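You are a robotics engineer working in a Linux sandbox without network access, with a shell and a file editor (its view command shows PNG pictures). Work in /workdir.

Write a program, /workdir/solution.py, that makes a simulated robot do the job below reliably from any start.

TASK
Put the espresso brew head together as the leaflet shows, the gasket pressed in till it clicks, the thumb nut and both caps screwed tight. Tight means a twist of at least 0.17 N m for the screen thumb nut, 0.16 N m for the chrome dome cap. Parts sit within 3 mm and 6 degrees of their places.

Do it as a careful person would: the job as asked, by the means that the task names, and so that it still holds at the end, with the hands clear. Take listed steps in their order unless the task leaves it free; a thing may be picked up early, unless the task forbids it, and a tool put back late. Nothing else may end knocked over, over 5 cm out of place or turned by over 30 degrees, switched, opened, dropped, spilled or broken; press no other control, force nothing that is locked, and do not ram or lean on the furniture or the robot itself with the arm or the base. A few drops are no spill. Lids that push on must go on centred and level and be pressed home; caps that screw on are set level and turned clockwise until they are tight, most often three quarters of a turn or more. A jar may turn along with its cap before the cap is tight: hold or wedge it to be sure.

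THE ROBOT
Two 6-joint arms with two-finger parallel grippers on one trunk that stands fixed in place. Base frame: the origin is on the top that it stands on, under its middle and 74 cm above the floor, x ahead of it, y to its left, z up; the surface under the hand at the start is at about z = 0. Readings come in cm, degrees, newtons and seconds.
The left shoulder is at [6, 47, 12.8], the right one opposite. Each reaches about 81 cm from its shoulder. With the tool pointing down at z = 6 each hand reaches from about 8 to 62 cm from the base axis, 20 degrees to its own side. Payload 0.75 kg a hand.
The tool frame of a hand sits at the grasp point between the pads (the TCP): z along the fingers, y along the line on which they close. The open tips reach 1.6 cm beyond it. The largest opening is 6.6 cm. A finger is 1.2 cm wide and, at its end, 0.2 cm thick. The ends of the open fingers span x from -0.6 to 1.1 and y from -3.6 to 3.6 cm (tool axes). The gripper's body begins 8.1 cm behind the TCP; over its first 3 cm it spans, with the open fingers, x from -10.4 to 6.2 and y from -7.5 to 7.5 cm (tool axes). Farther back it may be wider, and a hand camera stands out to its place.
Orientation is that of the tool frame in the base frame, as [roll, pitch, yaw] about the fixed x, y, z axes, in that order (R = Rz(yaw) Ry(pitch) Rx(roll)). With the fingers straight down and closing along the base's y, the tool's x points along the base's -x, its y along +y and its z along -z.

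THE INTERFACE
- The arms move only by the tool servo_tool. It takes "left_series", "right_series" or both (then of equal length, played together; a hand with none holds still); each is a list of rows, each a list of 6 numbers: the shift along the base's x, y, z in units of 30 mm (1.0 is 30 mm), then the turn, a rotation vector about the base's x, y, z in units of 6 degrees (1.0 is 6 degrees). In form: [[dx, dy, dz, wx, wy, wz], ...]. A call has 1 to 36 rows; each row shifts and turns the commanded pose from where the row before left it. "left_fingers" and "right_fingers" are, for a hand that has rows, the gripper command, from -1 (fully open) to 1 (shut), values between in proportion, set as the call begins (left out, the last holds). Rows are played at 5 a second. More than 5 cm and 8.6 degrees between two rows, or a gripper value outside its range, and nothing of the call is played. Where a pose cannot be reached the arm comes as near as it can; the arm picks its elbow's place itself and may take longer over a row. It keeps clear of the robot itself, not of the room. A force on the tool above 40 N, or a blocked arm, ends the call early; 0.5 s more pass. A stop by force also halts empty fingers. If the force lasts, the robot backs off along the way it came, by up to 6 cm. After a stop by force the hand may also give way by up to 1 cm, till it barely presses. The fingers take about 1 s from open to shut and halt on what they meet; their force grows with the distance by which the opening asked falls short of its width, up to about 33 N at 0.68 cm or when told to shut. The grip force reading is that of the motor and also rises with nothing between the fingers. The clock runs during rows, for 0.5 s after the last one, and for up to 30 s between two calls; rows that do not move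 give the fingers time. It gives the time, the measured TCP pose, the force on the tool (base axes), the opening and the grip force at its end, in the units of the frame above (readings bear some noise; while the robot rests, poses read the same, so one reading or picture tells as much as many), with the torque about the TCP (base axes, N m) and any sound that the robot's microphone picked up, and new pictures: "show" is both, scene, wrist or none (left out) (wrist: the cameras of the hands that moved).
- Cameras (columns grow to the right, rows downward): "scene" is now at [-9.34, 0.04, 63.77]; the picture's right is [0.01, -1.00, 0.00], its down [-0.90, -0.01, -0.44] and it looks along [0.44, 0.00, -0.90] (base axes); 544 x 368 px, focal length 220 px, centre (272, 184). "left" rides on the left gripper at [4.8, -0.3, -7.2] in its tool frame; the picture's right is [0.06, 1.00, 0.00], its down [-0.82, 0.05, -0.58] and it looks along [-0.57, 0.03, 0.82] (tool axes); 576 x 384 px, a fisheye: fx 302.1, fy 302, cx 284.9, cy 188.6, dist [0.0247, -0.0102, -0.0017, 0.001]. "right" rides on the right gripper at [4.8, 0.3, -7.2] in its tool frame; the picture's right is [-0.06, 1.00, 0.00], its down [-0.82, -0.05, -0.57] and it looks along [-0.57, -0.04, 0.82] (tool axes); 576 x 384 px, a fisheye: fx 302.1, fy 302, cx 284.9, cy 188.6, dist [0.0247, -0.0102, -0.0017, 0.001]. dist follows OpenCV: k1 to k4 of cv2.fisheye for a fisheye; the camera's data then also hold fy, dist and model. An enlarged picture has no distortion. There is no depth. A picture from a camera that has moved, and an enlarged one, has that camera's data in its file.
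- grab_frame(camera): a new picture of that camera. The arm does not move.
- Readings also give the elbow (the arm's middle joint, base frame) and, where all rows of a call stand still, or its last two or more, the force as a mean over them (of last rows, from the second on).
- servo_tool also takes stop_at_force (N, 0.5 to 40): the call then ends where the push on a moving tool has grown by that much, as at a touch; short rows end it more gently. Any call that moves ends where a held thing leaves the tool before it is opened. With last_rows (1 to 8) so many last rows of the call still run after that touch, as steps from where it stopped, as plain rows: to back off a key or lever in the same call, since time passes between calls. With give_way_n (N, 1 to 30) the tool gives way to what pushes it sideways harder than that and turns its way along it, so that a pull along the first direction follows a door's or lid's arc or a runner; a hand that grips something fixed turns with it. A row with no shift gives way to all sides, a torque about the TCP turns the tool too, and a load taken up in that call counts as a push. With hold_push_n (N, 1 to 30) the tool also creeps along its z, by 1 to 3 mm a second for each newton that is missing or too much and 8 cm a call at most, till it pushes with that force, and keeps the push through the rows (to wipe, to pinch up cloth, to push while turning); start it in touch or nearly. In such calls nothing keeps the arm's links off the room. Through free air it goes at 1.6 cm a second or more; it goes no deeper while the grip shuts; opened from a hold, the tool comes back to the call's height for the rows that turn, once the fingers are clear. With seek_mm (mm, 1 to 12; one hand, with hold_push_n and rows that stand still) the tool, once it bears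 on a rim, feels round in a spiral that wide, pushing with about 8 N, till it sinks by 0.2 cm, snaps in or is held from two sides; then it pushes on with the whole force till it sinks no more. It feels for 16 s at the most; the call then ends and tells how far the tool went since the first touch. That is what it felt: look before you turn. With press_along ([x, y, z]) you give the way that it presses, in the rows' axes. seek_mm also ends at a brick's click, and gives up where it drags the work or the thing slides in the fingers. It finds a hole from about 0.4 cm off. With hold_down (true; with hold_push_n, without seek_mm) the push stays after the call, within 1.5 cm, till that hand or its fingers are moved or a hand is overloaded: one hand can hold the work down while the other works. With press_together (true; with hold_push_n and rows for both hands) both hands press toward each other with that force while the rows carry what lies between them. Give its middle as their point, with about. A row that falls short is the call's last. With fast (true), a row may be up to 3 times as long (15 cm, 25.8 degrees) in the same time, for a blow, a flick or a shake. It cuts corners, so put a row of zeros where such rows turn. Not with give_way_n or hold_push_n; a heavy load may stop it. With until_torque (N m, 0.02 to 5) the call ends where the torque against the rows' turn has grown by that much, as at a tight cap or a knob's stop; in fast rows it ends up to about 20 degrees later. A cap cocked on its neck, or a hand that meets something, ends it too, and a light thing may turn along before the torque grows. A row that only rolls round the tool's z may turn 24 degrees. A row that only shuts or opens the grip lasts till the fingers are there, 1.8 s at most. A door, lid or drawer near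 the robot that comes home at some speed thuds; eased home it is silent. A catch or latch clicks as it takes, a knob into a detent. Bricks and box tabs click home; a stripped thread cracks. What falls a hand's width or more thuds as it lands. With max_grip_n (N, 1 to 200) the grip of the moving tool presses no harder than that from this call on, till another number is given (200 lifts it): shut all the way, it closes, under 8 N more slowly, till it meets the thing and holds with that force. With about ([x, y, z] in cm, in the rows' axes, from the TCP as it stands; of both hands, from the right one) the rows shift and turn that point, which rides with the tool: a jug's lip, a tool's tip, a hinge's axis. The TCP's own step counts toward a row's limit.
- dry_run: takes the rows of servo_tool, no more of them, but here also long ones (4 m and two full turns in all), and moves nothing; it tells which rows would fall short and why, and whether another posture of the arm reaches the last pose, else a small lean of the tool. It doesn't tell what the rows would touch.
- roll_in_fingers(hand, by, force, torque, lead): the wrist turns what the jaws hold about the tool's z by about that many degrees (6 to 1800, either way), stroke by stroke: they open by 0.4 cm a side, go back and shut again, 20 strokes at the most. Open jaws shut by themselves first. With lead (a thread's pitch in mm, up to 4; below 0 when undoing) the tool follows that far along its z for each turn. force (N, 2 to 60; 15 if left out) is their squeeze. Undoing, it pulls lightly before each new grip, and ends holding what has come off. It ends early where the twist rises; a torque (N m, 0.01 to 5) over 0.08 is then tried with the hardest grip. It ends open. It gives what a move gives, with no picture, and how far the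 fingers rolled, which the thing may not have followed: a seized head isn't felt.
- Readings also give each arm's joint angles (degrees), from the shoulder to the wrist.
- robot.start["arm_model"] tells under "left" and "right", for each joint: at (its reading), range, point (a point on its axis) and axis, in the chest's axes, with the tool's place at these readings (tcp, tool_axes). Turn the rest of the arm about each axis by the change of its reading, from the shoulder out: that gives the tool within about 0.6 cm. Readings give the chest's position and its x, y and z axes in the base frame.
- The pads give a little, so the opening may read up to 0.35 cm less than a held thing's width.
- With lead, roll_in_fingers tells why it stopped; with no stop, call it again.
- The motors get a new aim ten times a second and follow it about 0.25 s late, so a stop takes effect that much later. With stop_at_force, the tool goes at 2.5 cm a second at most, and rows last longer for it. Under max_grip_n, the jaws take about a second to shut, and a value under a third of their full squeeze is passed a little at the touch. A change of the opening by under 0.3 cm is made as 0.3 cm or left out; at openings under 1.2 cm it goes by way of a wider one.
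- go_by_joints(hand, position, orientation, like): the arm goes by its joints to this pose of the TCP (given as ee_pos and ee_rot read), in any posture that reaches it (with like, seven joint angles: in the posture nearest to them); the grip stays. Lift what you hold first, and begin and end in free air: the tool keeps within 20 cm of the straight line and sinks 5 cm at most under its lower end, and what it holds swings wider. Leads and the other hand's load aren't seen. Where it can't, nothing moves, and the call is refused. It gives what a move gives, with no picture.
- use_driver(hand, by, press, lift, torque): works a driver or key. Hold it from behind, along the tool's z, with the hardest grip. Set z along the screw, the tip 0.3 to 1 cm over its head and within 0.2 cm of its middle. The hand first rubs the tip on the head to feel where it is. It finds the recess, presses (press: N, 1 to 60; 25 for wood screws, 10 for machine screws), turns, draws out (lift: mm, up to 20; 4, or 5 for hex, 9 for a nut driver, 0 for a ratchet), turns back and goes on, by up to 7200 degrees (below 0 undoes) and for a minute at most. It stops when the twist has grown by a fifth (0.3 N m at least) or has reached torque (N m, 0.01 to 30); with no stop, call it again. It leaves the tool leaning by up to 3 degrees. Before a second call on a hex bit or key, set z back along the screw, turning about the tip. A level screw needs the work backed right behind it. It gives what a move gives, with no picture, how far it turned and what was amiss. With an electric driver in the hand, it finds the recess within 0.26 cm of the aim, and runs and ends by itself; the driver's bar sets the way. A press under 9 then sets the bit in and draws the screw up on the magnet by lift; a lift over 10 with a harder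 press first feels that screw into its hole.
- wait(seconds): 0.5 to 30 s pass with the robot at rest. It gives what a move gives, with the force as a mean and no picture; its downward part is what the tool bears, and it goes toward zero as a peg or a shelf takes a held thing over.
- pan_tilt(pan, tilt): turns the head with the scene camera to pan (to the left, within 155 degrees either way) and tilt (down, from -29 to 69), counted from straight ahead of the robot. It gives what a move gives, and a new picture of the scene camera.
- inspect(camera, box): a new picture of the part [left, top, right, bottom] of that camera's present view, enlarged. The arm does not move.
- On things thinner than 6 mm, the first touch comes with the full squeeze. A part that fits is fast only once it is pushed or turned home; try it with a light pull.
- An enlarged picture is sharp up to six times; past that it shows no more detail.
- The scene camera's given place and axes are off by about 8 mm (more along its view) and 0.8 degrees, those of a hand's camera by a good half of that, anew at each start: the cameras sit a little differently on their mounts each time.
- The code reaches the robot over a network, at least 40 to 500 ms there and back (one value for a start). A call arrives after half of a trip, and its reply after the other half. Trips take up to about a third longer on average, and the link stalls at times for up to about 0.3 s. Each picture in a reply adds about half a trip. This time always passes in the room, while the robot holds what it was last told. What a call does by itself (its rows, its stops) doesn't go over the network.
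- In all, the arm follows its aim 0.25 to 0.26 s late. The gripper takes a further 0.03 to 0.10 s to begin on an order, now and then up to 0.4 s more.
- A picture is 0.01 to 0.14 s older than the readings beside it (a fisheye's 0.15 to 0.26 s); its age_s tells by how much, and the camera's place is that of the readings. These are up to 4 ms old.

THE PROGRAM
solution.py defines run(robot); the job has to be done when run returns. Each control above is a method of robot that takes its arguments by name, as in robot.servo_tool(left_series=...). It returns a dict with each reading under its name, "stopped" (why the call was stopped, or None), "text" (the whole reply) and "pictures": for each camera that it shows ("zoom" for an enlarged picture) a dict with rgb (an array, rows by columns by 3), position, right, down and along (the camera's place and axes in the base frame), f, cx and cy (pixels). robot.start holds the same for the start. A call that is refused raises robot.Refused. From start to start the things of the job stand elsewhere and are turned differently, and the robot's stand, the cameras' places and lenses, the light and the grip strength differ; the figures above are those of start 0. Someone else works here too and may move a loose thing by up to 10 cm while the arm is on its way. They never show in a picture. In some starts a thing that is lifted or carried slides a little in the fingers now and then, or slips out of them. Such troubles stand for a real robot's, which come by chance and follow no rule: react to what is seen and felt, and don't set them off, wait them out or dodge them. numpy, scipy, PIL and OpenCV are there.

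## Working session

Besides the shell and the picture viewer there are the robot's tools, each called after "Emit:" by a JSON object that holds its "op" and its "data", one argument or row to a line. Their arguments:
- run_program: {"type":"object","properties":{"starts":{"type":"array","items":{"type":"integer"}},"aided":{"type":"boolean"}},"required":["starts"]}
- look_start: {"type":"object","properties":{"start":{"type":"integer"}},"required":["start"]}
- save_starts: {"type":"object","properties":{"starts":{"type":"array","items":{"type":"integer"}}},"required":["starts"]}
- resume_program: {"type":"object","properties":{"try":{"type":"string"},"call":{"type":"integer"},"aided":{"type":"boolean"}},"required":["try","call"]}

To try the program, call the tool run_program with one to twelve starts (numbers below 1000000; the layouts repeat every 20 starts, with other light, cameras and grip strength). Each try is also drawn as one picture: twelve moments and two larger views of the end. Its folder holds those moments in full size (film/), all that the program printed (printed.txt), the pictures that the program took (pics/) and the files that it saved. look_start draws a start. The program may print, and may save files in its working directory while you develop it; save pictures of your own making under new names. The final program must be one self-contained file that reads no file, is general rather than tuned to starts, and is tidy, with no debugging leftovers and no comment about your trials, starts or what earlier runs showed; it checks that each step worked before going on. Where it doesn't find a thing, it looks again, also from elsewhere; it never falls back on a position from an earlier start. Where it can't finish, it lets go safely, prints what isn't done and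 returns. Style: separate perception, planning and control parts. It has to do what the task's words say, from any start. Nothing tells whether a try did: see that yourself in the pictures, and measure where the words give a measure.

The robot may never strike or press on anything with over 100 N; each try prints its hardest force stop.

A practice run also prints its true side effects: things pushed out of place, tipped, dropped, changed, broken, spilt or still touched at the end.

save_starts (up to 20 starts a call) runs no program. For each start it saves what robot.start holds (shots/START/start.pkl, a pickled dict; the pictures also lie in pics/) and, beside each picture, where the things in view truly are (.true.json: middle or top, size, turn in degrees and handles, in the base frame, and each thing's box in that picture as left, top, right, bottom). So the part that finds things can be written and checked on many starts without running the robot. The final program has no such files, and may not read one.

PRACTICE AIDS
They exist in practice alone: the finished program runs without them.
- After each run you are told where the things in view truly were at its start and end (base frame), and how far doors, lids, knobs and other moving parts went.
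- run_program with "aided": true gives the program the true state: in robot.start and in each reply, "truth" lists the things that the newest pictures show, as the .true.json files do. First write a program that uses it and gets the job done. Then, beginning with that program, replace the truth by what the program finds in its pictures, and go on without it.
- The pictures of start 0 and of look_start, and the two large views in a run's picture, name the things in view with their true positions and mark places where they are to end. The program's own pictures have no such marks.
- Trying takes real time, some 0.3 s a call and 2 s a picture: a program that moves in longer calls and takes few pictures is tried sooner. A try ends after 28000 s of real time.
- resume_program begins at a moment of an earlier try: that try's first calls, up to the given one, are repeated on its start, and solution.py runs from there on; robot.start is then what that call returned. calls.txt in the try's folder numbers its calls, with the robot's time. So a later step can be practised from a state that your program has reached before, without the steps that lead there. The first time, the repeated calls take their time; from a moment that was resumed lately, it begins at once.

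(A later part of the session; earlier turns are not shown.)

```bash
cd /workdir && cat src/h_control.py
```

```text
# ======================================================================================
# Control: one arm with its gripper and camera
# ======================================================================================


WIDE_BOX = [90, 0, 480, 190]
ROW_UNITS = np.array([3, 3, 3, 6, 6, 6])
USUAL_POSTURE = [0, -27, 0, 105, 0, 104, 0]


class Trouble(Exception):
    """The job cannot go on."""


class Setback(Exception):
    """Something went wrong that another attempt may put right."""


class Lost(Setback):
    """A part has gone astray from the pose in which it was last known."""

    def __init__(self, kind, frame):
        super().__init__(f"the {kind.name} has gone astray")
        self.kind, self.frame = kind, frame


class Link:
    """The robot and its latest readings."""

    def __init__(self, robot):
        self.robot = robot
        self.readings = robot.start
        self.heard_click = False

    def call(self, name, **arguments):
        reply = getattr(self.robot, name)(**arguments)
        if "left_ee_pos" in reply:
            self.readings = reply
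        self.heard_click |= any(sound in str(reply.get("heard")) for sound in ("click", "snap"))
        return reply


def camera_pose(picture):
    axes = np.array([picture["right"], picture["down"], picture["along"]]).T
    return pose(picture["position"], Rotation.from_matrix(axes).as_matrix())


@dataclass
class Load:
    kind: Kind
    pose: np.ndarray    # in the tool's axes
    gap: float          # of the fingers as they took it
    posture: int = UPRIGHT      # in which it can be put down

    @property
    def rest(self):
        return resting(self.kind.shape, self.pose, self.posture)


class Hand:
    """Takes and gives true poses; the arm model turns them into and from the robot's readings."""

    def __init__(self, link, side):
        self.link, self.side = link, side
        self.command = self.reading
        self.load = None
        picture = link.readings["pictures"][side]
        self.lens = picture["f"], np.array([picture["cx"], picture["cy"]])
        self.model = ArmModel(side, inv(self.reading) @ camera_pose(picture))

    def read(self, name):
        return self.link.readings[f"{self.side}_{name}"]

    @property
    def reading(self):
        rotation = Rotation.from_euler("xyz", self.read("ee_rot"), degrees=True).as_matrix()
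        return pose(self.read("ee_pos"), rotation)

    @property
    def tool(self):
        return self.model.true_pose(self.reading)

    @property
    def camera(self):
        return self.model.camera(self.reading)

    @property
    def gap(self):
        return self.read("finger_gap")

    @property
    def push(self):
        """How hard the tool bears down, the joints' friction included."""
        return self.link.readings.get(f"{self.side}_mean force", self.read("contact_force"))[2]

    @property
    def twist(self):
        """The torque with which the wrist turns clockwise, its friction included."""
        return -np.dot(self.read("torque"), self.reading[:3, 2])

    def play(self, commands, pace=3.5, rest=1, **options):
        """Leads the commanded pose through these poses. Gives the last reply."""
        rows = []
        for command in commands:
            step = step_between(self.command, command)
            count = int(max(norm(step[:3]) / pace, norm(step[3:]) / 8)) + 1
            rows += [list(step / count / ROW_UNITS)] * count
            self.command = command
        rows += [[0.0] * 6] * rest
        for first in range(0, len(rows), 36):
            reply = self.link.call("servo_tool", **{f"{self.side}_series": rows[first:first + 36]}, **options)
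            if reply["stopped"] or "out of reach" in reply["text"]:
                self.command = self.reading
                break
        if self.load is not None and (self.gap < 0.6 * self.load.gap or "left the tool" in reply["text"]):
            load, self.load = self.load, None
            raise Lost(load.kind, self.tool @ load.pose)
        return reply

    def would_clear(self, poses):
        """Whether the arm would get through these poses, clear of the robot's own body."""
        poses = poses[::-(len(poses) // 36 + 1)][::-1]
        commands = [self.command] + [self.model.reading_for(tool) for tool in poses]
        rows = [list(step_between(a, b) / ROW_UNITS) for a, b in zip(commands, commands[1:])]
        text = self.link.call("dry_run", **{f"{self.side}_series": rows})["text"]
        return "would meet" not in text and "would fall short" not in text

    def swing_to(self, tool):
        """Goes to a pose by the joints, into the arm's usual posture."""
        angles = Rotation.from_matrix(tool[:3, :3]).as_euler("xyz", degrees=True)
        self.link.call("go_by_joints", hand=self.side, position=list(tool[:3, 3]),
                       orientation=list(angles), like=USUAL_POSTURE)
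        self.command = self.reading

    def follow(self, poses, **options):
        return self.play([self.model.reading_for(tool) for tool in poses], **options)

    def miss(self, goal):
        """The step that is still to go to a true pose."""
        return step_between(self.tool, goal)

    def nudge(self, step, **options):
        return self.play([stepped(self.command, step)], **options)

    def settle(self, goal, across, along):
        """Corrects the command till the tool is at the goal, within these distances if it can."""
        for _ in range(7):
            miss = self.miss(goal)
            if norm(miss[:2]) < across and abs(miss[2]) < along and norm(miss[3:]) < 1.5:
                return
            self.nudge(miss * [0.9, 0.9, 0.9, 0.4, 0.4, 0.4], pace=1.0)
        if norm(self.miss(goal)[:3]) > 0.4 + along:
            raise Setback("the arm does not get there")

    def approach(self, goal, across, along):
        """Goes to a pose near by with the present trail behind the command allowed for, and settles."""
        self.nudge(self.miss(goal) * [1, 1, 0.85, 1, 1, 1], pace=1.5)
        self.settle(goal, across, along)

    def step_down(self, goal, height):
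        """One step down that also steers toward the vertical through a pose."""
        return self.nudge(np.r_[0.6 * self.miss(goal)[:2], -height, 0, 0, 0], rest=3)

    def lower(self, goal, force=4.0):
        """Steps down to a pose, or till something bears the tool. Gives the height that is left."""
        self.step_down(goal, 0.1)
        free = self.push
        for _ in range(25):
            if self.miss(goal)[2] > -0.05:
                break
            self.step_down(goal, 0.35)
            if self.push - free > force:
                self.nudge(np.r_[UP * 0.2, 0, 0, 0])
                break
        return -self.miss(goal)[2]

    def ease_up(self, goal):
        """Steps straight up to a pose, swaying a little so that nothing clings to what it holds."""
        for count in range(30):
            if self.miss(goal)[2] < 0.05:
                break
            self.step_down(pose(0.25 * towards(150 * count)) @ goal, -0.2)

    def rise(self, height):
        top = self.tool[2, 3] + height
        for _ in range(3):
            goal = raised(self.model.true_pose(self.command), top + 0.1 - self.tool[2, 3])
            self.follow([leaned_into_reach(self.model, goal, 0.5)], pace=1.5, rest=2)
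            if self.tool[2, 3] > top - 0.6:
                break

    def seek(self):
        """Feels round for a hole under the load and pushes the load into it."""
        self.play([], rest=2, hold_push_n=4, seek_mm=3)
        self.command = self.reading

    def stroke(self, held, angle, torque, **options):
        """Turns a gripped part clockwise, yielding sideways. Gives how far, and if it resisted."""
        start, first = self.command, self.reading
        count = int(np.ceil(angle / 7.9))
        reply = self.play([start @ about_axis(held, angle * k / count) for k in range(1, count + 1)],
                          until_torque=torque, give_way_n=2, **options)
        self.command = self.reading
        turned = -np.dot(turn_of(first[:3, :3].T @ self.reading[:3, :3]), held[:3, 2])
        return (turned + 45) % 360 - 45, bool(reply["stopped"])

    def tighten(self, held, angle, torque):
        """Turns a gripped part on by small steps, toward a torque. Gives the most that it held."""
        start, twists, most = (self.tool @ held)[:3, 3], [0.0], 0.0
        for count in range(min(16, int(angle / 3))):
            self.play([self.command @ about_axis(held, 3.0)], rest=3)
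            twists.append(self.twist)
            slipping = norm(flat((self.tool @ held)[:3, 3] - start)) > 0.3
            # A single reading counts for less than two in a row.
            most = max(most, min(twists[-2:]), twists[-1] - 0.06)
            if most > torque or slipping or (count > 4 and max(twists) < 0.4 * torque):
                break
        return most

    def holds(self, kind):
        return -0.33 < self.gap - kind.width < 0.25

    def let_go(self, rise=4.0, back=0.0):
        self.load = None
        self.set_gap(self.gap + 1.9)
        if back:
            self.nudge(np.r_[-back * self.tool[:3, 2], 0, 0, 0], pace=1.0)
        self.rise(rise)

    def set_gap(self, gap, force=200):
        order = float(np.clip(1 - 2 * gap / OPEN, -1, 1))
        return self.play([], rest=3, max_grip_n=force, **{f"{self.side}_fingers": order})

    def look(self, point=None, radius=None, masked=True):
        """A wide picture, or an enlarged one of this radius round a point."""
        box = WIDE_BOX
        if point is not None:
            seen = carry(inv(self.camera), point)
            focal, centre = self.lens
            middle = centre + focal * unit(seen[:2]) * np.radians(angle_between(seen, UP))
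            half = np.clip(focal * np.arctan(radius / norm(seen)), 45, 190)
            middle = np.clip(middle, 10, [566, 374])
            box = [int(value) for value in np.clip([middle - half, middle + half], 0, [576, 384]).ravel()]
        view = View(self.link.call("inspect", camera=self.side, box=box)["pictures"]["zoom"])
        return self.without_fingers(view) if masked else view

    def without_load(self, view):
        shape, held = self.load.kind.shape, self.load.pose
        rims = np.concatenate([round_edge(shape.radius, z)[::4, 0] for z in (0, shape.height)])
        view.cover(carry(inv(self.model.mount()) @ held, rims), margin=0.1)
        return view

    def without_fingers(self, view):
        for half in (-self.gap / 2, self.gap / 2):
            view.cover(carry(inv(self.model.mount()), finger_corners(half)), margin=0.06)
        return view
```

```bash
cd /workdir && cat src/i_workshop.py
```

```text
# ======================================================================================
# The workshop: what is known of it, and the trips and looks that keep that up to date
# ======================================================================================

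# Places and facings of the left hand, mirrored for the right one.
SURVEY = (((30, 38, 34), -90), ((20, 20, 33), -150), ((32, 17, 31), -90), ((40, 24, 32), -30))
PARK = (26, 46, 28)
# Where a camera looks at the body from: back toward its shoulder, aside, height, and its roll.
BODY_VIEWS = ((5, 0, 33, 0), (14, 12, 30, 35), (14, -12, 34, -35), (21, 0, 38, 0))
# Where on the brew head the middle of a fallen part may come to lie, in patches for one look each.
PERCHES = (box_corners((-7.2, -3.8), (-1.7, 1.7), (6.8,)),
           np.array([(-0.6, 0, 6.8), (2.2, 0, 8.0)]),
           np.array([(5.1, 0, 7.0), (8.0, 0, 8.0), (10.5, 0, 7.0)]))
PLAUSIBLE, CONVINCING = 1.1, 1.3    # scores of a part that was found any way up


def for_side(side, position, yaw=0.0):
    """A fingers-down pose that is given for the left hand."""
    sign = np.sign(SHOULDERS[side][1])
    return pose(np.multiply(position, [1, sign, 1]), fingers_down(yaw * sign))


class Workshop:
    def __init__(self, robot):
        self.link = Link(robot)
        self.hands = [Hand(self.link, side) for side in SHOULDERS]
        self.models = [hand.model for hand in self.hands]
        self.at_work = None     # the hand that is out of its parking place
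        self.table = Table()
        self.body = None
        self.sightings = []
        self.loose = [step.kind for step in STEPS]
        self.fitted = []        # (place on the body, shape)
        self.astray = {}        # kind: the pose in which such a part was last known
        self.missed = []        # the places where a part was sought in vain

    def hand_of(self, model):
        return self.hands[self.models.index(model)]

    def room(self, apart_from=None, closely=False):
        return Room(self.table, self.body, self.fitted, apart_from, closely)

    def places(self, kind):
        """Where the loose parts of a kind are thought to stand."""
        return [place for each, place in zip(self.loose, self.table.assign(self.loose))
                if each is kind and place is not None]

    def way_to(self, hand, goal, beyond=()):
        """Poses up to the travelling height, round to above a goal and down to it; or None.

        The arm has to be free to go on from there through the poses beyond.
        """
        if self.at_work is not hand:
            self.park()
        here = hand.model.true_pose(hand.command)
        up, over = (leaned_into_reach(hand.model, raised(tool, max(0, TRAVEL_HEIGHT - tool[2, 3])))
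                    for tool in (here, goal))
        for route in routes(hand.model, self.room(), up, over):
            if hand.would_clear([up, *route, goal, *beyond]):
                return [up, *route, goal]
        return None

    def can_work_at(self, hand, tool):
        """Whether a hand gets to a pose, with some room to move there."""
        around = [pose(0.6 * towards(yaw) - 0.3 * UP) @ tool for yaw in (0, 90, 180, 270)]
        return self.way_to(hand, tool, around) is not None

    def travel(self, hand, goal):
        shift = step_between(hand.tool, goal)
        near = self.at_work is hand and norm(shift[:2]) < 1.0 and norm(shift[3:]) < 20
        way = [goal] if near else self.way_to(hand, goal)
        if way is not None:
            self.at_work = hand
            hand.follow(way, rest=2)
        if way is None or norm(hand.miss(goal)[:3]) > 3:
            self.untangle(hand)
            raise Setback("the arm did not get there")

    def untangle(self, hand):
        """Frees an arm that has run into the ends of its joints."""
        goal = for_side(hand.side, PARK)
        if self.way_to(hand, goal) is None and hand.tool[2, 3] > TRAVEL_HEIGHT - 3:
            hand.swing_to(goal)

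    def park(self):
        if self.at_work is not None:
            self.travel(self.at_work, for_side(self.at_work.side, PARK))
        self.at_work = None

    def survey(self):
        """Looks over the table with both hands, calibrates the arms and finds the things."""
        for hand in self.hands:
            x, y, _ = hand.tool[:3, 3]
            hand.follow([pose((min(x, 33), y, 31), fingers_down(0))], rest=0)
            self.at_work = hand
            self.park()
        looks = []
        for hand in self.hands:
            own = []
            for position, yaw in SURVEY:
                with suppress(Setback):
                    self.travel(hand, for_side(hand.side, position, yaw))
                    own.append((hand.look(masked=False), hand.reading))
            tips = [find_tips(view, hand.model.given_mount, hand.gap) for view, _ in own]
            tips = [point for point in tips if point is not None]
            if not tips:
                raise Trouble("the fingers could not be seen")
            hand.model.tips_seen = np.median(tips, axis=0)
            own = [(hand.without_fingers(view), reading) for view, reading in own]
            self.calibrate(hand, own)
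            looks += [(hand.model, *look) for look in own]
        for model, view, reading in looks:
            self.table.add_look(view, model.camera(reading), self.body)

    def view_body(self, hand, body, behind, aside, height, roll):
        """Goes to one of the viewpoints round the body. Gives the point that it looks at."""
        middle = carry(body, UP * 2.5)
        back = unit(flat(SHOULDERS[hand.side] - middle))
        for extra in range(0, 30, 2):
            eye = flat(middle) + (behind + extra) * back + aside * np.cross(UP, back) + height * UP
            eye[0] = max(eye[0], 16)
            goal = viewpoint(hand.model, eye, middle, roll)
            if overreach(hand.model, goal) < -1:
                break
        with suppress(Setback):     # a look from near there will do
            self.travel(hand, goal)
        return middle

    def calibrate(self, hand, looks):
        """Views the body from several sides, which shows the arm's errors."""
        rough = self.body
        if rough is None:
            _, rough = max((spot_board(view, hand.model.camera(reading)) for view, reading in looks),
                           key=lambda found: found[0])
        missed = []
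        for viewing in BODY_VIEWS:
            middle = self.view_body(hand, rough if self.body is None else self.body, *viewing)
            view = hand.look(middle, 16 if self.seen_by(hand) else 19)
            if not self.sight_body(hand, view, hand.reading):
                missed.append((view, hand.reading))
        if not self.seen_by(hand):
            raise Trouble("the brew head could not be found")
        for view, reading in missed + looks:
            self.sight_body(hand, view, reading)

    def seen_by(self, hand):
        return any(sighting.model is hand.model for sighting in self.sightings)

    def sight_body(self, hand, view, reading):
        camera = hand.model.camera(reading)
        fit = None
        if self.seen_by(hand):
            guess = inv(camera) @ self.body
            ends = carry(guess, box_corners((-8, 8), (0,), (6,)))
            if guess[2, 3] < 5 or not view.shows(view.pixels(ends)).all():
                return False
            fit = refind_body(view, guess)
        fit = fit or find_body(view, camera)
        if fit is None:
            return False
        self.sightings.append(Sighting(hand.model, reading, fit))
        self.body = calibrate(self.models, self.sightings,
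                              camera @ fit.frame if self.body is None else self.body)
        return True

    def look_at_table(self, hand):
        self.table.add_look(hand.look(), hand.camera, self.body)

    def tour(self, near, whole_table):
        """Takes hands to look round a place, or over the whole table. Yields each as it gets there."""
        hands = sorted(self.hands, key=lambda hand: norm(SHOULDERS[hand.side] - near))
        lookouts = [(hands[0], tool) for tool in lookouts_round(hands[0].model, self.room(), near)]
        if whole_table:
            lookouts = [(hand, for_side(hand.side, *place)) for hand in hands for place in SURVEY]
        for hand, tool in lookouts:
            if self.way_to(hand, tool) is not None:
                self.travel(hand, tool)
                hand.set_gap(OPEN)
                yield hand

    def search(self, kind, near):
        """Looks for a standing part of this kind. If there is none, it has gone astray."""
        for whole_table in (False, True):
            for hand in self.tour(near, whole_table):
                self.look_at_table(hand)
                if self.places(kind):
                    return
        raise Lost(kind, pose(near))

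    def miss(self, kind, place):
        """The setback of not finding a part at its place; the second time it has gone astray."""
        again = any(norm(flat(place - other)) < 2.5 for other in self.missed)
        self.table.forget(place, [kind])
        self.missed.append(place)
        return Lost(kind, pose(place)) if again else Setback(f"the {kind.name} is not where it was seen")

    def suspects(self, kind, near, whole_table):
        """Looks for a part that has gone astray. Gives the likeliest places of its middle."""
        others = list(self.loose)
        others.remove(kind)
        known = [place for place in self.table.assign(others) if place is not None]
        seen = []
        for hand in self.tour(near, whole_table):
            view, camera = hand.look(), hand.camera
            hide_brew_head(view, inv(camera) @ self.body, self.fitted)
            seen += suspects_in(view, camera, kind, self.body)
        count, least = (8, 0.004) if whole_table else (3, 0.04)
        rated = []
        for point, likeness in gather(seen):
            newness = 0.7 if floor_under(point, self.body) else 0.1 + self.table.bareness(point)
            taken = any(norm(flat(point - place)) < 2.0 for place in known)
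            nearness = np.exp(-norm(flat(point - near)) / 25)
            rated.append((likeness * newness * nearness * (2.5 * least if taken else 1), point))
        rated.sort(key=lambda each: -each[0])
        return np.reshape([point for rating, point in rated[:count] if rating > least], (-1, 3))

    def circle(self, point):
        """Takes a hand to look closely at a point from several sides. Yields it at each."""
        room, count = self.room(), 0
        for hand in sorted(self.hands, key=lambda hand: abs(norm(flat(point - SHOULDERS[hand.side])) - 36)):
            for tool in close_lookouts(hand.model, room, point):
                if count < 3 and self.can_work_at(hand, tool):
                    self.travel(hand, tool)
                    hand.set_gap(OPEN)
                    count += 1
                    yield hand
            if count > 1:
                break

    def examine(self, kind, points):
        """The score and the pose of a part near one of these neighbouring points, from close looks."""
        middle = points.mean(0)
        radius = 4.8 + norm(points - middle, axis=1).max()
        looks = [(hand.look(middle, radius), hand.camera) for hand in self.circle(middle)]
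        found = [find_any_way_up(looks, kind, point, self.astray[kind][:3, 2]) for point in points if looks]
        found = [(score, frame) for score, frame in found if self.has_room(kind, frame)]
        return max(found, key=lambda each: each[0], default=(0.0, None))

    def has_room(self, kind, frame):
        """Whether a stray part can be in this pose. The brew head's own edges may look like one."""
        step = STEPS[len(self.fitted)]
        middle = carry(inv(self.body), middle_of(kind.shape, frame))
        if norm(flat(middle - step.site)) < 1.5:
            return middle[2] > step.seat + kind.shape.height / 2 - 0.5
        bore = 2.3 if kind is GASKET else 0.0
        return not any(radius > max(bore, norm(flat(middle - place))) and 3.5 < middle[2] < top + 0.15
                       for place, radius, top in body_posts(self.fitted))

    def hiding_places(self, kind):
        """Where a part that has gone astray may be: near by, on the brew head or anywhere else."""
        near = middle_of(kind.shape, self.astray[kind])
        yield from self.suspects(kind, near, whole_table=False)[:, None]
        perches = [carry(self.body, patch) for patch in PERCHES]
        perches.sort(key=lambda patch: norm(patch.mean(0) - near))
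        yield from (patch for patch in perches if norm(flat(patch.mean(0) - near)) < 15)
        yield from self.suspects(kind, near, whole_table=True)[:, None]

    def track_down(self, kind):
        """The pose of a part that has gone astray."""
        examined, best = [], (PLAUSIBLE, None)
        for points in self.hiding_places(kind):
            middle = points.mean(0)
            failures = sum(norm(flat(middle - place)) < 2.0 for place in self.missed)
            if failures < 4 and all(norm(middle - other) > 1.5 for other in examined):
                examined.append(middle)
                best = max(best, self.examine(kind, points), key=lambda found: found[0])
                if best[0] > CONVINCING:
                    break
        if best[1] is None:
            raise Trouble(f"the {kind.name} could not be found")
        frame = same_way_up(kind.shape, best[1], self.astray[kind]) if kind is GASKET else best[1]
        return come_to_rest(kind, frame, self.body)

    def see_part(self, hand, kind, place, reach):
        """Where a part near this place on the table stands, from a close look."""
        shape = kind.shape
        view = hand.look(place + UP * shape.height / 2, shape.radius + shape.height / 4 + reach + 0.4)
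        frame = fit_standing(view, inv(hand.camera) @ pose(flat(place)), shape, reach)
        if frame is None:
            raise self.miss(kind, place)
        return (hand.camera @ frame)[:3, 3]

    def see_stray(self, hand, kind, frame, reach):
        """The pose of a part that lies about as given, from a close look."""
        shape = kind.shape
        view = hand.look(middle_of(shape, frame), np.hypot(shape.radius, shape.height / 2) + reach + 0.5)
        finder = Finder([(view, hand.camera)], shape, frame, reach, [0.0])
        _, rough = finder.rough([frame[:3, 2]])[0]
        return finder.fine(rough, [0.3, 0.3, 0.3, 1, 1, 0.01])[1]

    def see_load(self, hand, fresh=False):
        """Finds out how a part sits in the fingers: fresh from the table, or after it may have slid.

        If it has moved too far to be made out, it counts as astray.
        """
        kind, held = hand.load.kind, hand.load.pose
        shape = kind.shape
        view = hand.look(middle_of(shape, hand.tool @ held), shape.radius + shape.height / 3 + 0.8)
        mount = hand.model.mount()
        fit = fit_load(view, mount, kind, held, fresh)
        if fit.matches[0] > 0.3:
            hand.load.pose = mount @ fit.frame
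        elif not fresh:
            self.astray[kind] = hand.tool @ held

    def see_body(self, hand):
        """The body's pose as this hand's camera sees it from here, or None."""
        view, camera = hand.look(), hand.camera
        if hand.load is not None:
            hand.without_load(view)
        fit = refind_body(view, inv(camera) @ self.body, self.fitted, (1, 1, 0.3, 0.7, 0.7, 2))
        if fit is None:
            return None
        self.body = standing(camera @ fit.frame)
        return camera @ fit.frame

    def search_body(self, hand):
        for viewing in BODY_VIEWS:
            view = hand.look(self.view_body(hand, self.body, *viewing), 22)
            if hand.load is not None:
                hand.without_load(view)
            fit = (refind_body(view, inv(hand.camera) @ self.body, self.fitted)
                   or find_body(view, hand.camera, self.fitted))
            if fit is not None:
                self.body = standing(hand.camera @ fit.frame)
                return
        raise Trouble("the brew head could not be found again")

    def see_on_body(self, hand, kind, body, foot):
        """The pose of a part that should stand at foot on the body; None if it is not about there."""
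        shape = kind.shape
        guess = body @ pose(foot)
        view = hand.look(carry(guess, UP * shape.height * 0.7), shape.radius + shape.height / 4 + 1.0)
        others = [(place - foot, other) for place, other in (*BODY, *self.fitted)]
        fit = fit_part(view, inv(hand.camera) @ guess, shape, 0.5, [0.15, 0.15, 0.3, 1, 1, 0.01], others)
        return hand.camera @ fit.frame if fit.matches[0] > 0.4 else None

    def see_in_place(self, hand, step, highest):
        """Whether a hand sees the step's part in its place, its foot between its seat and this height."""
        body = self.see_body(hand)
        foot = step.foot((step.seat + highest) / 2)
        part = None if body is None else self.see_on_body(hand, step.kind, body, foot)
        if part is None:
            return False
        off = carry(inv(body), part[:3, 3]) - foot
        doubt = 0.7 if step.kind.shape.wire else 0.35
        return norm(off[:2]) < 0.45 and abs(off[2]) < doubt + (highest - step.seat) / 2

    def book(self, step):
        """Notes that a step is done."""
        self.loose.remove(step.kind)
        self.astray.pop(step.kind, None)
        self.fitted.append((step.foot(step.seat), step.kind.shape))

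    def unbook(self, step):
        """Notes that the last step that was done is in doubt."""
        self.loose.append(step.kind)
        self.astray[step.kind] = self.body @ pose(self.fitted.pop()[0])
```

```bash
cd /workdir && cat src/j_job.py
```

```text
# ======================================================================================
# The job
# ======================================================================================

LIGHT_GRIP, HARDEST_GRIP, HARDEST_PRESS = 4, 200, 36    # N
# Torques in N m beyond the wrist's friction: the aim, what is accepted, and where a stroke ends.
FIRM, TIGHT, SNUG = 0.25, 0.21, 0.12
# Where a part is aimed in one attempt after another: cm ahead and aside of where its place is seen.
AIMS = ((-0.04, 0), (-0.15, 0), (0.07, 0), (-0.04, 0.12), (-0.04, -0.12), (-0.04, 0))
RING_TWISTS = (0, 60, -60, 30)      # of the hand over the gasket, tried in turn


class Assembler:
    def __init__(self, shop):
        self.shop = shop
        self.tried = {model: [] for model in shop.models}   # the tool's poses in the grips so far
        self.lifts = 0      # of the gasket out of its seat

    def do(self, step):
        """Carries out one step of the leaflet and checks it."""
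        shop, setbacks = self.shop, []
        while len(setbacks) < 20 and all(setbacks.count(each) < 9 for each in setbacks):
            try:
                self.empty_hands()
                body = shop.body if self.lies_in_place(step) else self.insert(self.fetch(step), step)
                # Till it has been seen in its seat, the part counts as astray near there.
                shop.astray[step.kind] = body @ pose(step.foot(step.let_go))
                if step.pitch:
                    self.screw(shop.at_work, step, body)
                shop.at_work.let_go()
                if step.pressed:
                    self.press(shop.at_work, step)
                self.check_seat(step)
                shop.book(step)
                return
            except Setback as setback:
                self.note(setback)
                setbacks.append(str(setback))
        raise Trouble("too many attempts failed")

    def redo(self, step):
        """Checks an earlier step anew, and carries it out again if its part has left its seat."""
        self.shop.unbook(step)
        self.do(step)

    def note(self, setback):
        print(f"Setback: {setback}.")
        if isinstance(setback, Lost):
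            self.shop.astray[setback.kind] = setback.frame

    def fetch(self, step):
        """Gets the step's part into a hand that can fit it, by way of the table if need be."""
        shop = self.shop
        for _ in range(3):
            if step.kind in shop.astray:
                self.retrieve(step)
                if step.pressed:    # it may have dragged along the part that it goes round
                    self.redo(STEPS[STEPS.index(step) - 1])
            if not shop.places(step.kind):
                shop.search(step.kind, (shop.at_work or shop.hands[0]).tool[:3, 3])
            grips = best_first(plan_step(shop.models, shop.room(place), step, place)
                               for place in shop.places(step.kind))
            grip = next(filter(self.is_promising, grips), None)
            if grip is None:
                raise shop.miss(step.kind, shop.places(step.kind)[0])
            hand = shop.hand_of(grip.model)
            self.take(hand, grip)
            if grip.fitter is None:
                return hand
            self.hand_over(hand, grip.fitter, step)
        raise Setback("no hand could take it as needed")

    def is_promising(self, grip):
        """Whether the robot lets an arm take this grip, and one like it has not failed twice."""
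        tried, tool = self.tried[grip.model], grip.tool()
        steps = [step_between(other, tool) for other in tried]
        if sum(norm(step[:3]) < 1.5 and norm(step[3:]) < 10 for step in steps) > 1:
            return False
        possible = self.shop.can_work_at(self.shop.hand_of(grip.model), tool)
        tried += [] if possible else [tool, tool]
        return possible

    def take(self, hand, grip):
        shop, kind = self.shop, grip.kind
        self.tried[grip.model].append(grip.tool())
        above = raised(grip.tool(), 6.5 - kind.shape.height + kind.depth)
        shop.travel(hand, leaned_into_reach(hand.model, above))
        hand.set_gap(opening_for(kind))
        shop.look_at_table(hand)
        place = min(shop.places(kind), key=lambda each: norm(each - grip.place), default=None)
        if place is None or norm(place - grip.place) > 2.0:
            raise Setback(f"the {kind.name} is not where it was seen")
        place = shop.see_part(hand, kind, place, 1.0)
        hand.approach(raised(grip.tool(place), kind.depth + 0.6), 0.2, 0.4)
        place = shop.see_part(hand, kind, place, 0.4)
        hand.settle(grip.tool(place), 0.1, 0.12)
        hand.set_gap(0, kind.force)
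        if not hand.holds(kind):
            hand.set_gap(opening_for(kind))
            hand.rise(4)
            raise shop.miss(kind, place)
        shop.table.clear(place, kind.shape.radius)
        hand.load = Load(kind, inv(hand.tool) @ pose(place, turn(UP * grip.yaw)), hand.gap)
        shop.see_load(hand, fresh=True)

    def find_room(self, model, kind, rest, suits=lambda frame: True, others=()):
        """A free place and facing to put a part down at; suits judges the pose of its rest there."""
        shop, room = self.shop, self.shop.room()
        hand = shop.hand_of(model)
        for place in free_places(room, {model, *others}, flat(hand.tool[:3, 3]))[:40:2]:
            for _, yaw in plan_on_table(model, room, kind, place, rest):
                if suits(pose(place, turn(UP * yaw))) and shop.can_work_at(hand, holding(rest, place, yaw)):
                    return place, yaw
        return None

    def put_down(self, hand, room):
        """Puts the load down at a place and facing that find_room gave."""
        shop, load = self.shop, hand.load
        if room is None:
            raise Trouble(f"there is no free place for the {load.kind.name}")
        place, yaw = room
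        shop.travel(hand, leaned_into_reach(hand.model, holding(load.rest, place + UP * 3, yaw)))
        shop.see_load(hand)
        hand.approach(holding(load.rest, place + UP * 0.8, yaw), 0.3, 0.3)
        if hand.lower(holding(load.rest, place - UP * 0.6, yaw), 3.0) > 1.2:
            shop.table.bare &= norm(Room.CELLS - place, axis=-1) > 2
            raise Setback(f"the {load.kind.name} did not get down to the table")
        if load.kind in shop.astray:
            shop.astray[load.kind] = hand.tool @ load.pose
        else:
            shop.table.add_part(load.kind, (hand.tool @ load.pose)[:3, 3])
        hand.let_go(back=2.0 * (load.posture != UPRIGHT))

    def hand_over(self, hand, fitter, step):
        """Stands the load where another grip, by the fitter's arm, can take it for the step."""
        kind, room = hand.load.kind, self.shop.room()
        leans = fitting_leans(fitter, room, step)
        takes = cache(lambda *place: any(plan_grips(fitter, room, kind, np.array(place), leans)))
        self.put_down(hand, self.find_room(hand.model, kind, hand.load.rest,
                                           lambda rest: takes(*rest[:3, 3]), [fitter]))

    def empty_hands(self):
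        for hand in self.shop.hands * 3:
            if hand.load is not None:
                try:
                    self.put_down(hand, self.find_room(hand.model, hand.load.kind, hand.load.rest))
                except Setback as setback:
                    self.note(setback)

    def retrieve(self, step):
        """Finds a part that has gone astray and stands it upright on the table."""
        shop, kind = self.shop, step.kind
        for _ in range(8):
            frame = shop.track_down(kind)
            if kind.reversible and posture_of(frame) == UPSIDE_DOWN:
                frame = turned_over(kind.shape, frame)
            middle = middle_of(kind.shape, frame)
            shop.table.forget(middle)
            if self.stands_ready(kind, frame):
                shop.table.add_part(kind, frame[:3, 3])
                del shop.astray[kind]
                return
            rescue, room = self.choose_rescue(kind, frame)
            if rescue is not None:
                hand = shop.hand_of(rescue.model)
                self.grab(hand, rescue)
                self.put_down(hand, room)
            elif step.pressed and norm(flat(middle - carry(shop.body, step.site))) < 1:
                self.lift_out(shop.at_work, step)
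            else:
                raise Trouble(f"the {kind.name} lies where no hand can take it")
        raise Trouble(f"the {kind.name} could not be stood upright")

    def choose_rescue(self, kind, frame):
        """The best grip on a part that has gone astray, and where to put it down; or two Nones."""
        rescues = plan_rescues(self.shop.models, self.shop.room(closely=True), kind, frame)
        for rescue in filter(self.is_promising, sorted(rescues, key=lambda plan: plan.cost)):
            room = self.room_after(rescue)
            if room is not None:
                return rescue, room
        return None, None

    def stands_ready(self, kind, frame):
        """Whether a part stands upright on the table, where a hand can take it in the usual way."""
        place, room, leans = frame[:3, 3], self.shop.room(), dict.fromkeys(LEANS, 0)
        return (angle_between(frame[:3, 2], UP) < 1 and abs(place[2]) < 0.1
                and any(any(plan_grips(model, room, kind, place, leans)) for model in self.shop.models))

    def room_after(self, rescue):
        """Where to put a rescued part down so that it is upright, or the next grip gets it nearer."""
        shop, room = self.shop, self.shop.room()
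        rest = resting(rescue.kind.shape, rescue.held, rescue.posture)

        def gets_on(frame):
            if rescue.posture == UPRIGHT:
                return True
            part = frame @ inv(rest) @ rescue.held
            sequels = plan_rescues(shop.models, room, rescue.kind, part, rescue.posture - 1)
            return len(list(islice(sequels, 3))) > 2

        return self.find_room(rescue.model, rescue.kind, rest, gets_on)

    def grab(self, hand, rescue):
        """Takes a part that has gone astray."""
        shop, kind, frame = self.shop, rescue.kind, rescue.frame
        self.tried[rescue.model].append(rescue.tool())
        shop.travel(hand, raised(rescue.tool(back=2), 3))
        hand.set_gap(rescue.width + RESCUE_PLAY)
        frame = shop.see_stray(hand, kind, frame, 1.0)
        hand.approach(rescue.tool(frame, back=2), 0.2, 0.3)
        frame = shop.see_stray(hand, kind, frame, 0.4)
        try:
            hand.settle(rescue.tool(frame), 0.12, 0.2)
            hand.set_gap(0, kind.force)
            if not max(0.2, rescue.width - 0.6) < hand.gap < rescue.width + 0.45:
                raise Setback(f"the fingers did not find the {kind.name}")
        except Setback:
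            shop.missed.append(middle_of(kind.shape, frame))
            hand.let_go()
            raise
        hand.load = Load(kind, inv(hand.tool) @ frame, hand.gap, rescue.posture)

    def hover(self, hand, step):
        """Brings the load over its place. Gives the body as seen from there, and the facing."""
        shop, blind = self.shop, []
        for _ in range(6):
            yaws = [yaw for _, yaw in plan_on_body(hand.model, shop.room(), step, hand.load.pose)
                    if all(abs(wrap(yaw - other)) > 35 for other in blind)]
            if not yaws:
                break
            foot = carry(shop.body, step.foot(max(step.entry + 2.3, 10.6)))
            shop.travel(hand, leaned_into_reach(hand.model, holding(hand.load.pose, foot, yaws[0])))
            shop.see_load(hand)
            if step.kind in shop.astray:
                raise Setback(f"the {step.kind.name} has moved in the fingers")
            body = shop.see_body(hand)
            if body is None:
                blind.append(yaws[0])
                if len(blind) == 2:
                    shop.search_body(hand)
            elif norm(flat(carry(body, step.site) - foot)) < 1.5:
                return body, yaws[0]
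        raise Setback("the hand found no good place over the brew head")

    def insert(self, hand, step):
        """Lowers the load into its place. Gives the body's pose."""
        deep_enough = step.let_go + 0.25 if step.pitch else max(step.let_go + 0.25, step.entry - 0.8)
        end = step.let_go - 0.4 if step.pitch else step.let_go
        axis = hand.load.pose[:3, 2]
        for attempt, (ahead, aside) in enumerate(AIMS):
            body, yaw = self.hover(hand, step)
            if attempt and angle_between(axis, hand.load.pose[:3, 2]) > 8:
                raise Setback(f"the {step.kind.name} has turned in the fingers")
            shift = turn(UP * yaw) @ [ahead, aside, 0]
            start, goal = (holding(hand.load.pose, carry(body, step.foot(z)) + shift, yaw, body[:3, 2])
                           for z in (step.entry + 0.6, end))
            hand.approach(start, 0.07, 0.25)
            hand.lower(goal)
            if step.close_fit and end - hand.miss(goal)[2] > deep_enough:
                hand.seek()
            if end - hand.miss(goal)[2] < deep_enough:
                return body
            hand.rise(2)
            if step.close_fit:
                break
        raise Setback("it would not go in")

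    def lies_in_place(self, step):
        """Whether the step's part, gone astray, proves to be where the fingers would have left it."""
        shop = self.shop
        top = carry(shop.body, step.foot(step.seat + step.kind.shape.height))
        if step.kind not in shop.astray or norm(flat(shop.astray[step.kind][:3, 3] - top)) > 4:
            return False
        return sum(shop.see_in_place(hand, step, step.let_go) for hand in shop.circle(top)) > 1

    def check_seat(self, step):
        shop = self.shop
        top = carry(shop.body, step.foot(step.seat + step.kind.shape.height))
        lookers = chain([shop.at_work], shop.circle(top))
        if not any(shop.see_in_place(hand, step, step.seat) for hand in lookers):
            raise Setback(f"the {step.kind.name} does not sit in its place")

    def press(self, hand, step):
        """Presses a ring home with both fingertips, till it clicks."""
        shop, link = self.shop, self.shop.link
        on_wall, in_vain = 2 * abs(step.kind.axis[1]) - 0.16, 0
        for twist in RING_TWISTS:
            goal = None if link.heard_click or in_vain > 1 else self.over_ring(hand, step, twist, on_wall)
            if goal is None:
                continue
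            if hand.lower(raised(goal, -0.5)) < 0.5 + 0.25:
                for _ in range(25):
                    if link.heard_click or hand.push > HARDEST_PRESS or hand.step_down(goal, 0.3)["stopped"]:
                        break
                in_vain += 1
            hand.follow([raised(goal, 3)], pace=1.0)
        if not link.heard_click:
            if in_vain > 1:     # it takes one way up only
                shop.astray[step.kind] = turned_over(step.kind.shape, shop.astray[step.kind])
                self.lift_out(hand, step)
            raise Setback(f"the {step.kind.name} did not click")

    def over_ring(self, hand, step, twist, gap):
        """Opens the fingers just over a ring in its seat. Gives the pose level with its top, or None."""
        shop, top = self.shop, step.foot(step.seat + step.kind.shape.height)
        tool = plan_press(hand.model, shop.room(), carry(shop.body, top), twist)
        if tool is None:
            return None
        shop.travel(hand, leaned_into_reach(hand.model, raised(tool, 4)))
        hand.set_gap(gap)
        body = shop.see_body(hand)
        if body is None:
            return None
        goal = pose(carry(body, top) - carry(tool, TIPS)) @ tool
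        hand.approach(raised(goal, 0.9), 0.07, 0.25)
        return goal

    def lift_out(self, hand, step):
        """Lifts a ring out of its seat and hangs it on the stud, where it can be taken by its wall.

        In its seat it offers only its outside to the fingers, and so it can be held only round the stud.
        """
        shop, shape = self.shop, step.kind.shape
        if self.lifts == 5:
            raise Trouble("it does not click into its seat")
        self.lifts += 1
        for twist in RING_TWISTS:
            goal = self.over_ring(hand, step, twist, OPEN)
            if goal is not None:
                hand.lower(raised(goal, -0.9), 3.0)
                hand.set_gap(0, LIGHT_GRIP)
                hand.ease_up(raised(goal, 1.1))
                aside = pose(1.6 * flat(goal[:3, 0])) @ raised(goal, 1.1)
                hand.nudge(hand.miss(aside) * [1, 1, 0, 0, 0, 0], pace=0.5, rest=2)
                hand.let_go()
                hanging = pose(carry(aside, TIPS) - UP * shape.height)
                shop.astray[step.kind] = same_way_up(shape, hanging, shop.astray[step.kind])
                return

    def screw(self, hand, step, body):
        """Screws down a part that stands on its thread, stroke by stroke, till it is tight."""
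        if hand.load is None:
            hand, body, held = self.regrip(None, step, body, step.let_go, 0)
        else:
            held, hand.load = hand.load.pose, None
            hand.set_gap(0, HARDEST_GRIP)
        needed = 360 * (step.let_go - step.seat) / step.pitch
        turned, running, snug, slips, slipped = 0.0, [0.04], False, 0, False
        while turned < 1.5 * needed + 360 and slips < 8:
            angle = free_turn(hand.model, self.shop.room(), hand.tool, held)
            if angle < 30 or slipped:
                body = pose(flat((hand.tool @ held)[:3, 3] - carry(body, step.site))) @ body
                height = max(step.let_go - step.pitch * turned / 360, step.seat)
                hand.let_go(step.kind.depth + 1.0)
                hand, body, held = self.regrip(hand, step, body, height, 12 * (slips % 3))
                turned, slipped = turned + 5, False
            elif not snug:
                options = {} if turned else {"hold_push_n": 3}
                turned_now, snug = hand.stroke(held, angle, SNUG, **options)
                turned += max(turned_now, 20)
                if not snug:
                    running.append(hand.twist)
            else:
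                friction = max(np.median(running), 0.02)
                torque = hand.tighten(held, angle, FIRM + friction) - friction
                if torque > TIGHT:
                    return
                snug = slipped = torque > 0.08
                slips += slipped
        hand.let_go()
        raise Setback(f"the {step.kind.name} does not get tight")

    def regrip(self, hand, step, body, height, shift):
        """Grips a threaded part on its axis, with the handier arm, ready for a long stroke.

        hand is the one that is open just above the part, if there is one.
        """
        shop, kind = self.shop, step.kind
        for attempt in range(4):
            foot = carry(body, step.foot(height))
            plans = {each: plan_stroke(each.model, shop.room(), kind, foot) for each in shop.hands}
            best = min(plans, key=lambda each: plans[each][0] + 1.5 * (each is not hand))
            _, held, yaw = plans[best]
            if held is None:
                raise Trouble("there is no room to turn it")
            yaw -= shift + 25 * attempt
            if best is hand and not attempt:
                above = holding(held, foot + UP * (kind.depth + 1.0), yaw)
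                hand.follow(sweep(hand.side, hand.tool, leaned_into_reach(hand.model, above)), rest=2)
            else:
                hand = best
                shop.travel(hand, leaned_into_reach(hand.model, holding(held, foot + UP * 4.5, yaw)))
                hand.set_gap(opening_for(kind))
                body = shop.see_body(hand)
                if body is None:
                    shop.search_body(hand)
                    body = shop.body
                    continue
                hand.approach(holding(held, carry(body, step.foot(height + kind.depth + 1.0)), yaw), 0.3, 0.4)
            part = shop.see_on_body(hand, kind, body, step.foot(height))
            if part is not None:
                hand.approach(holding(held, part[:3, 3], yaw, body[:3, 2]), 0.1, 0.2)
                hand.set_gap(0, HARDEST_GRIP)
                if hand.holds(kind):
                    return hand, body, held
                hand.set_gap(opening_for(kind))
                hand.rise(3)
        raise Setback(f"the {kind.name} could not be gripped on its thread")

    def finish(self):
        """Sets down what is held and takes the hands away."""
        shop = self.shop
        for action in (self.empty_hands, self.open_hand, shop.park, shop.park):
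            try:
                action()
            except (Trouble, Setback, shop.link.robot.Refused) as trouble:
                print(f"While clearing up: {trouble}.")

    def open_hand(self):
        hand = self.shop.at_work
        if hand is not None and hand.load is None and hand.read("gripper_force") > 3:
            hand.let_go()


def run(robot):
    shop = Workshop(robot)
    assembler = Assembler(shop)
    done = 0
    try:
        shop.survey()
        for step in STEPS:
            assembler.do(step)
            done += 1
    except (Trouble, Setback, robot.Refused) as trouble:
        print(f"Stopped at '{STEPS[done].text}': {trouble}.")
        print("Not done:", "; ".join(step.text for step in STEPS[done:]))
    else:
        print("The brew head is put together.")
    assembler.finish()
```

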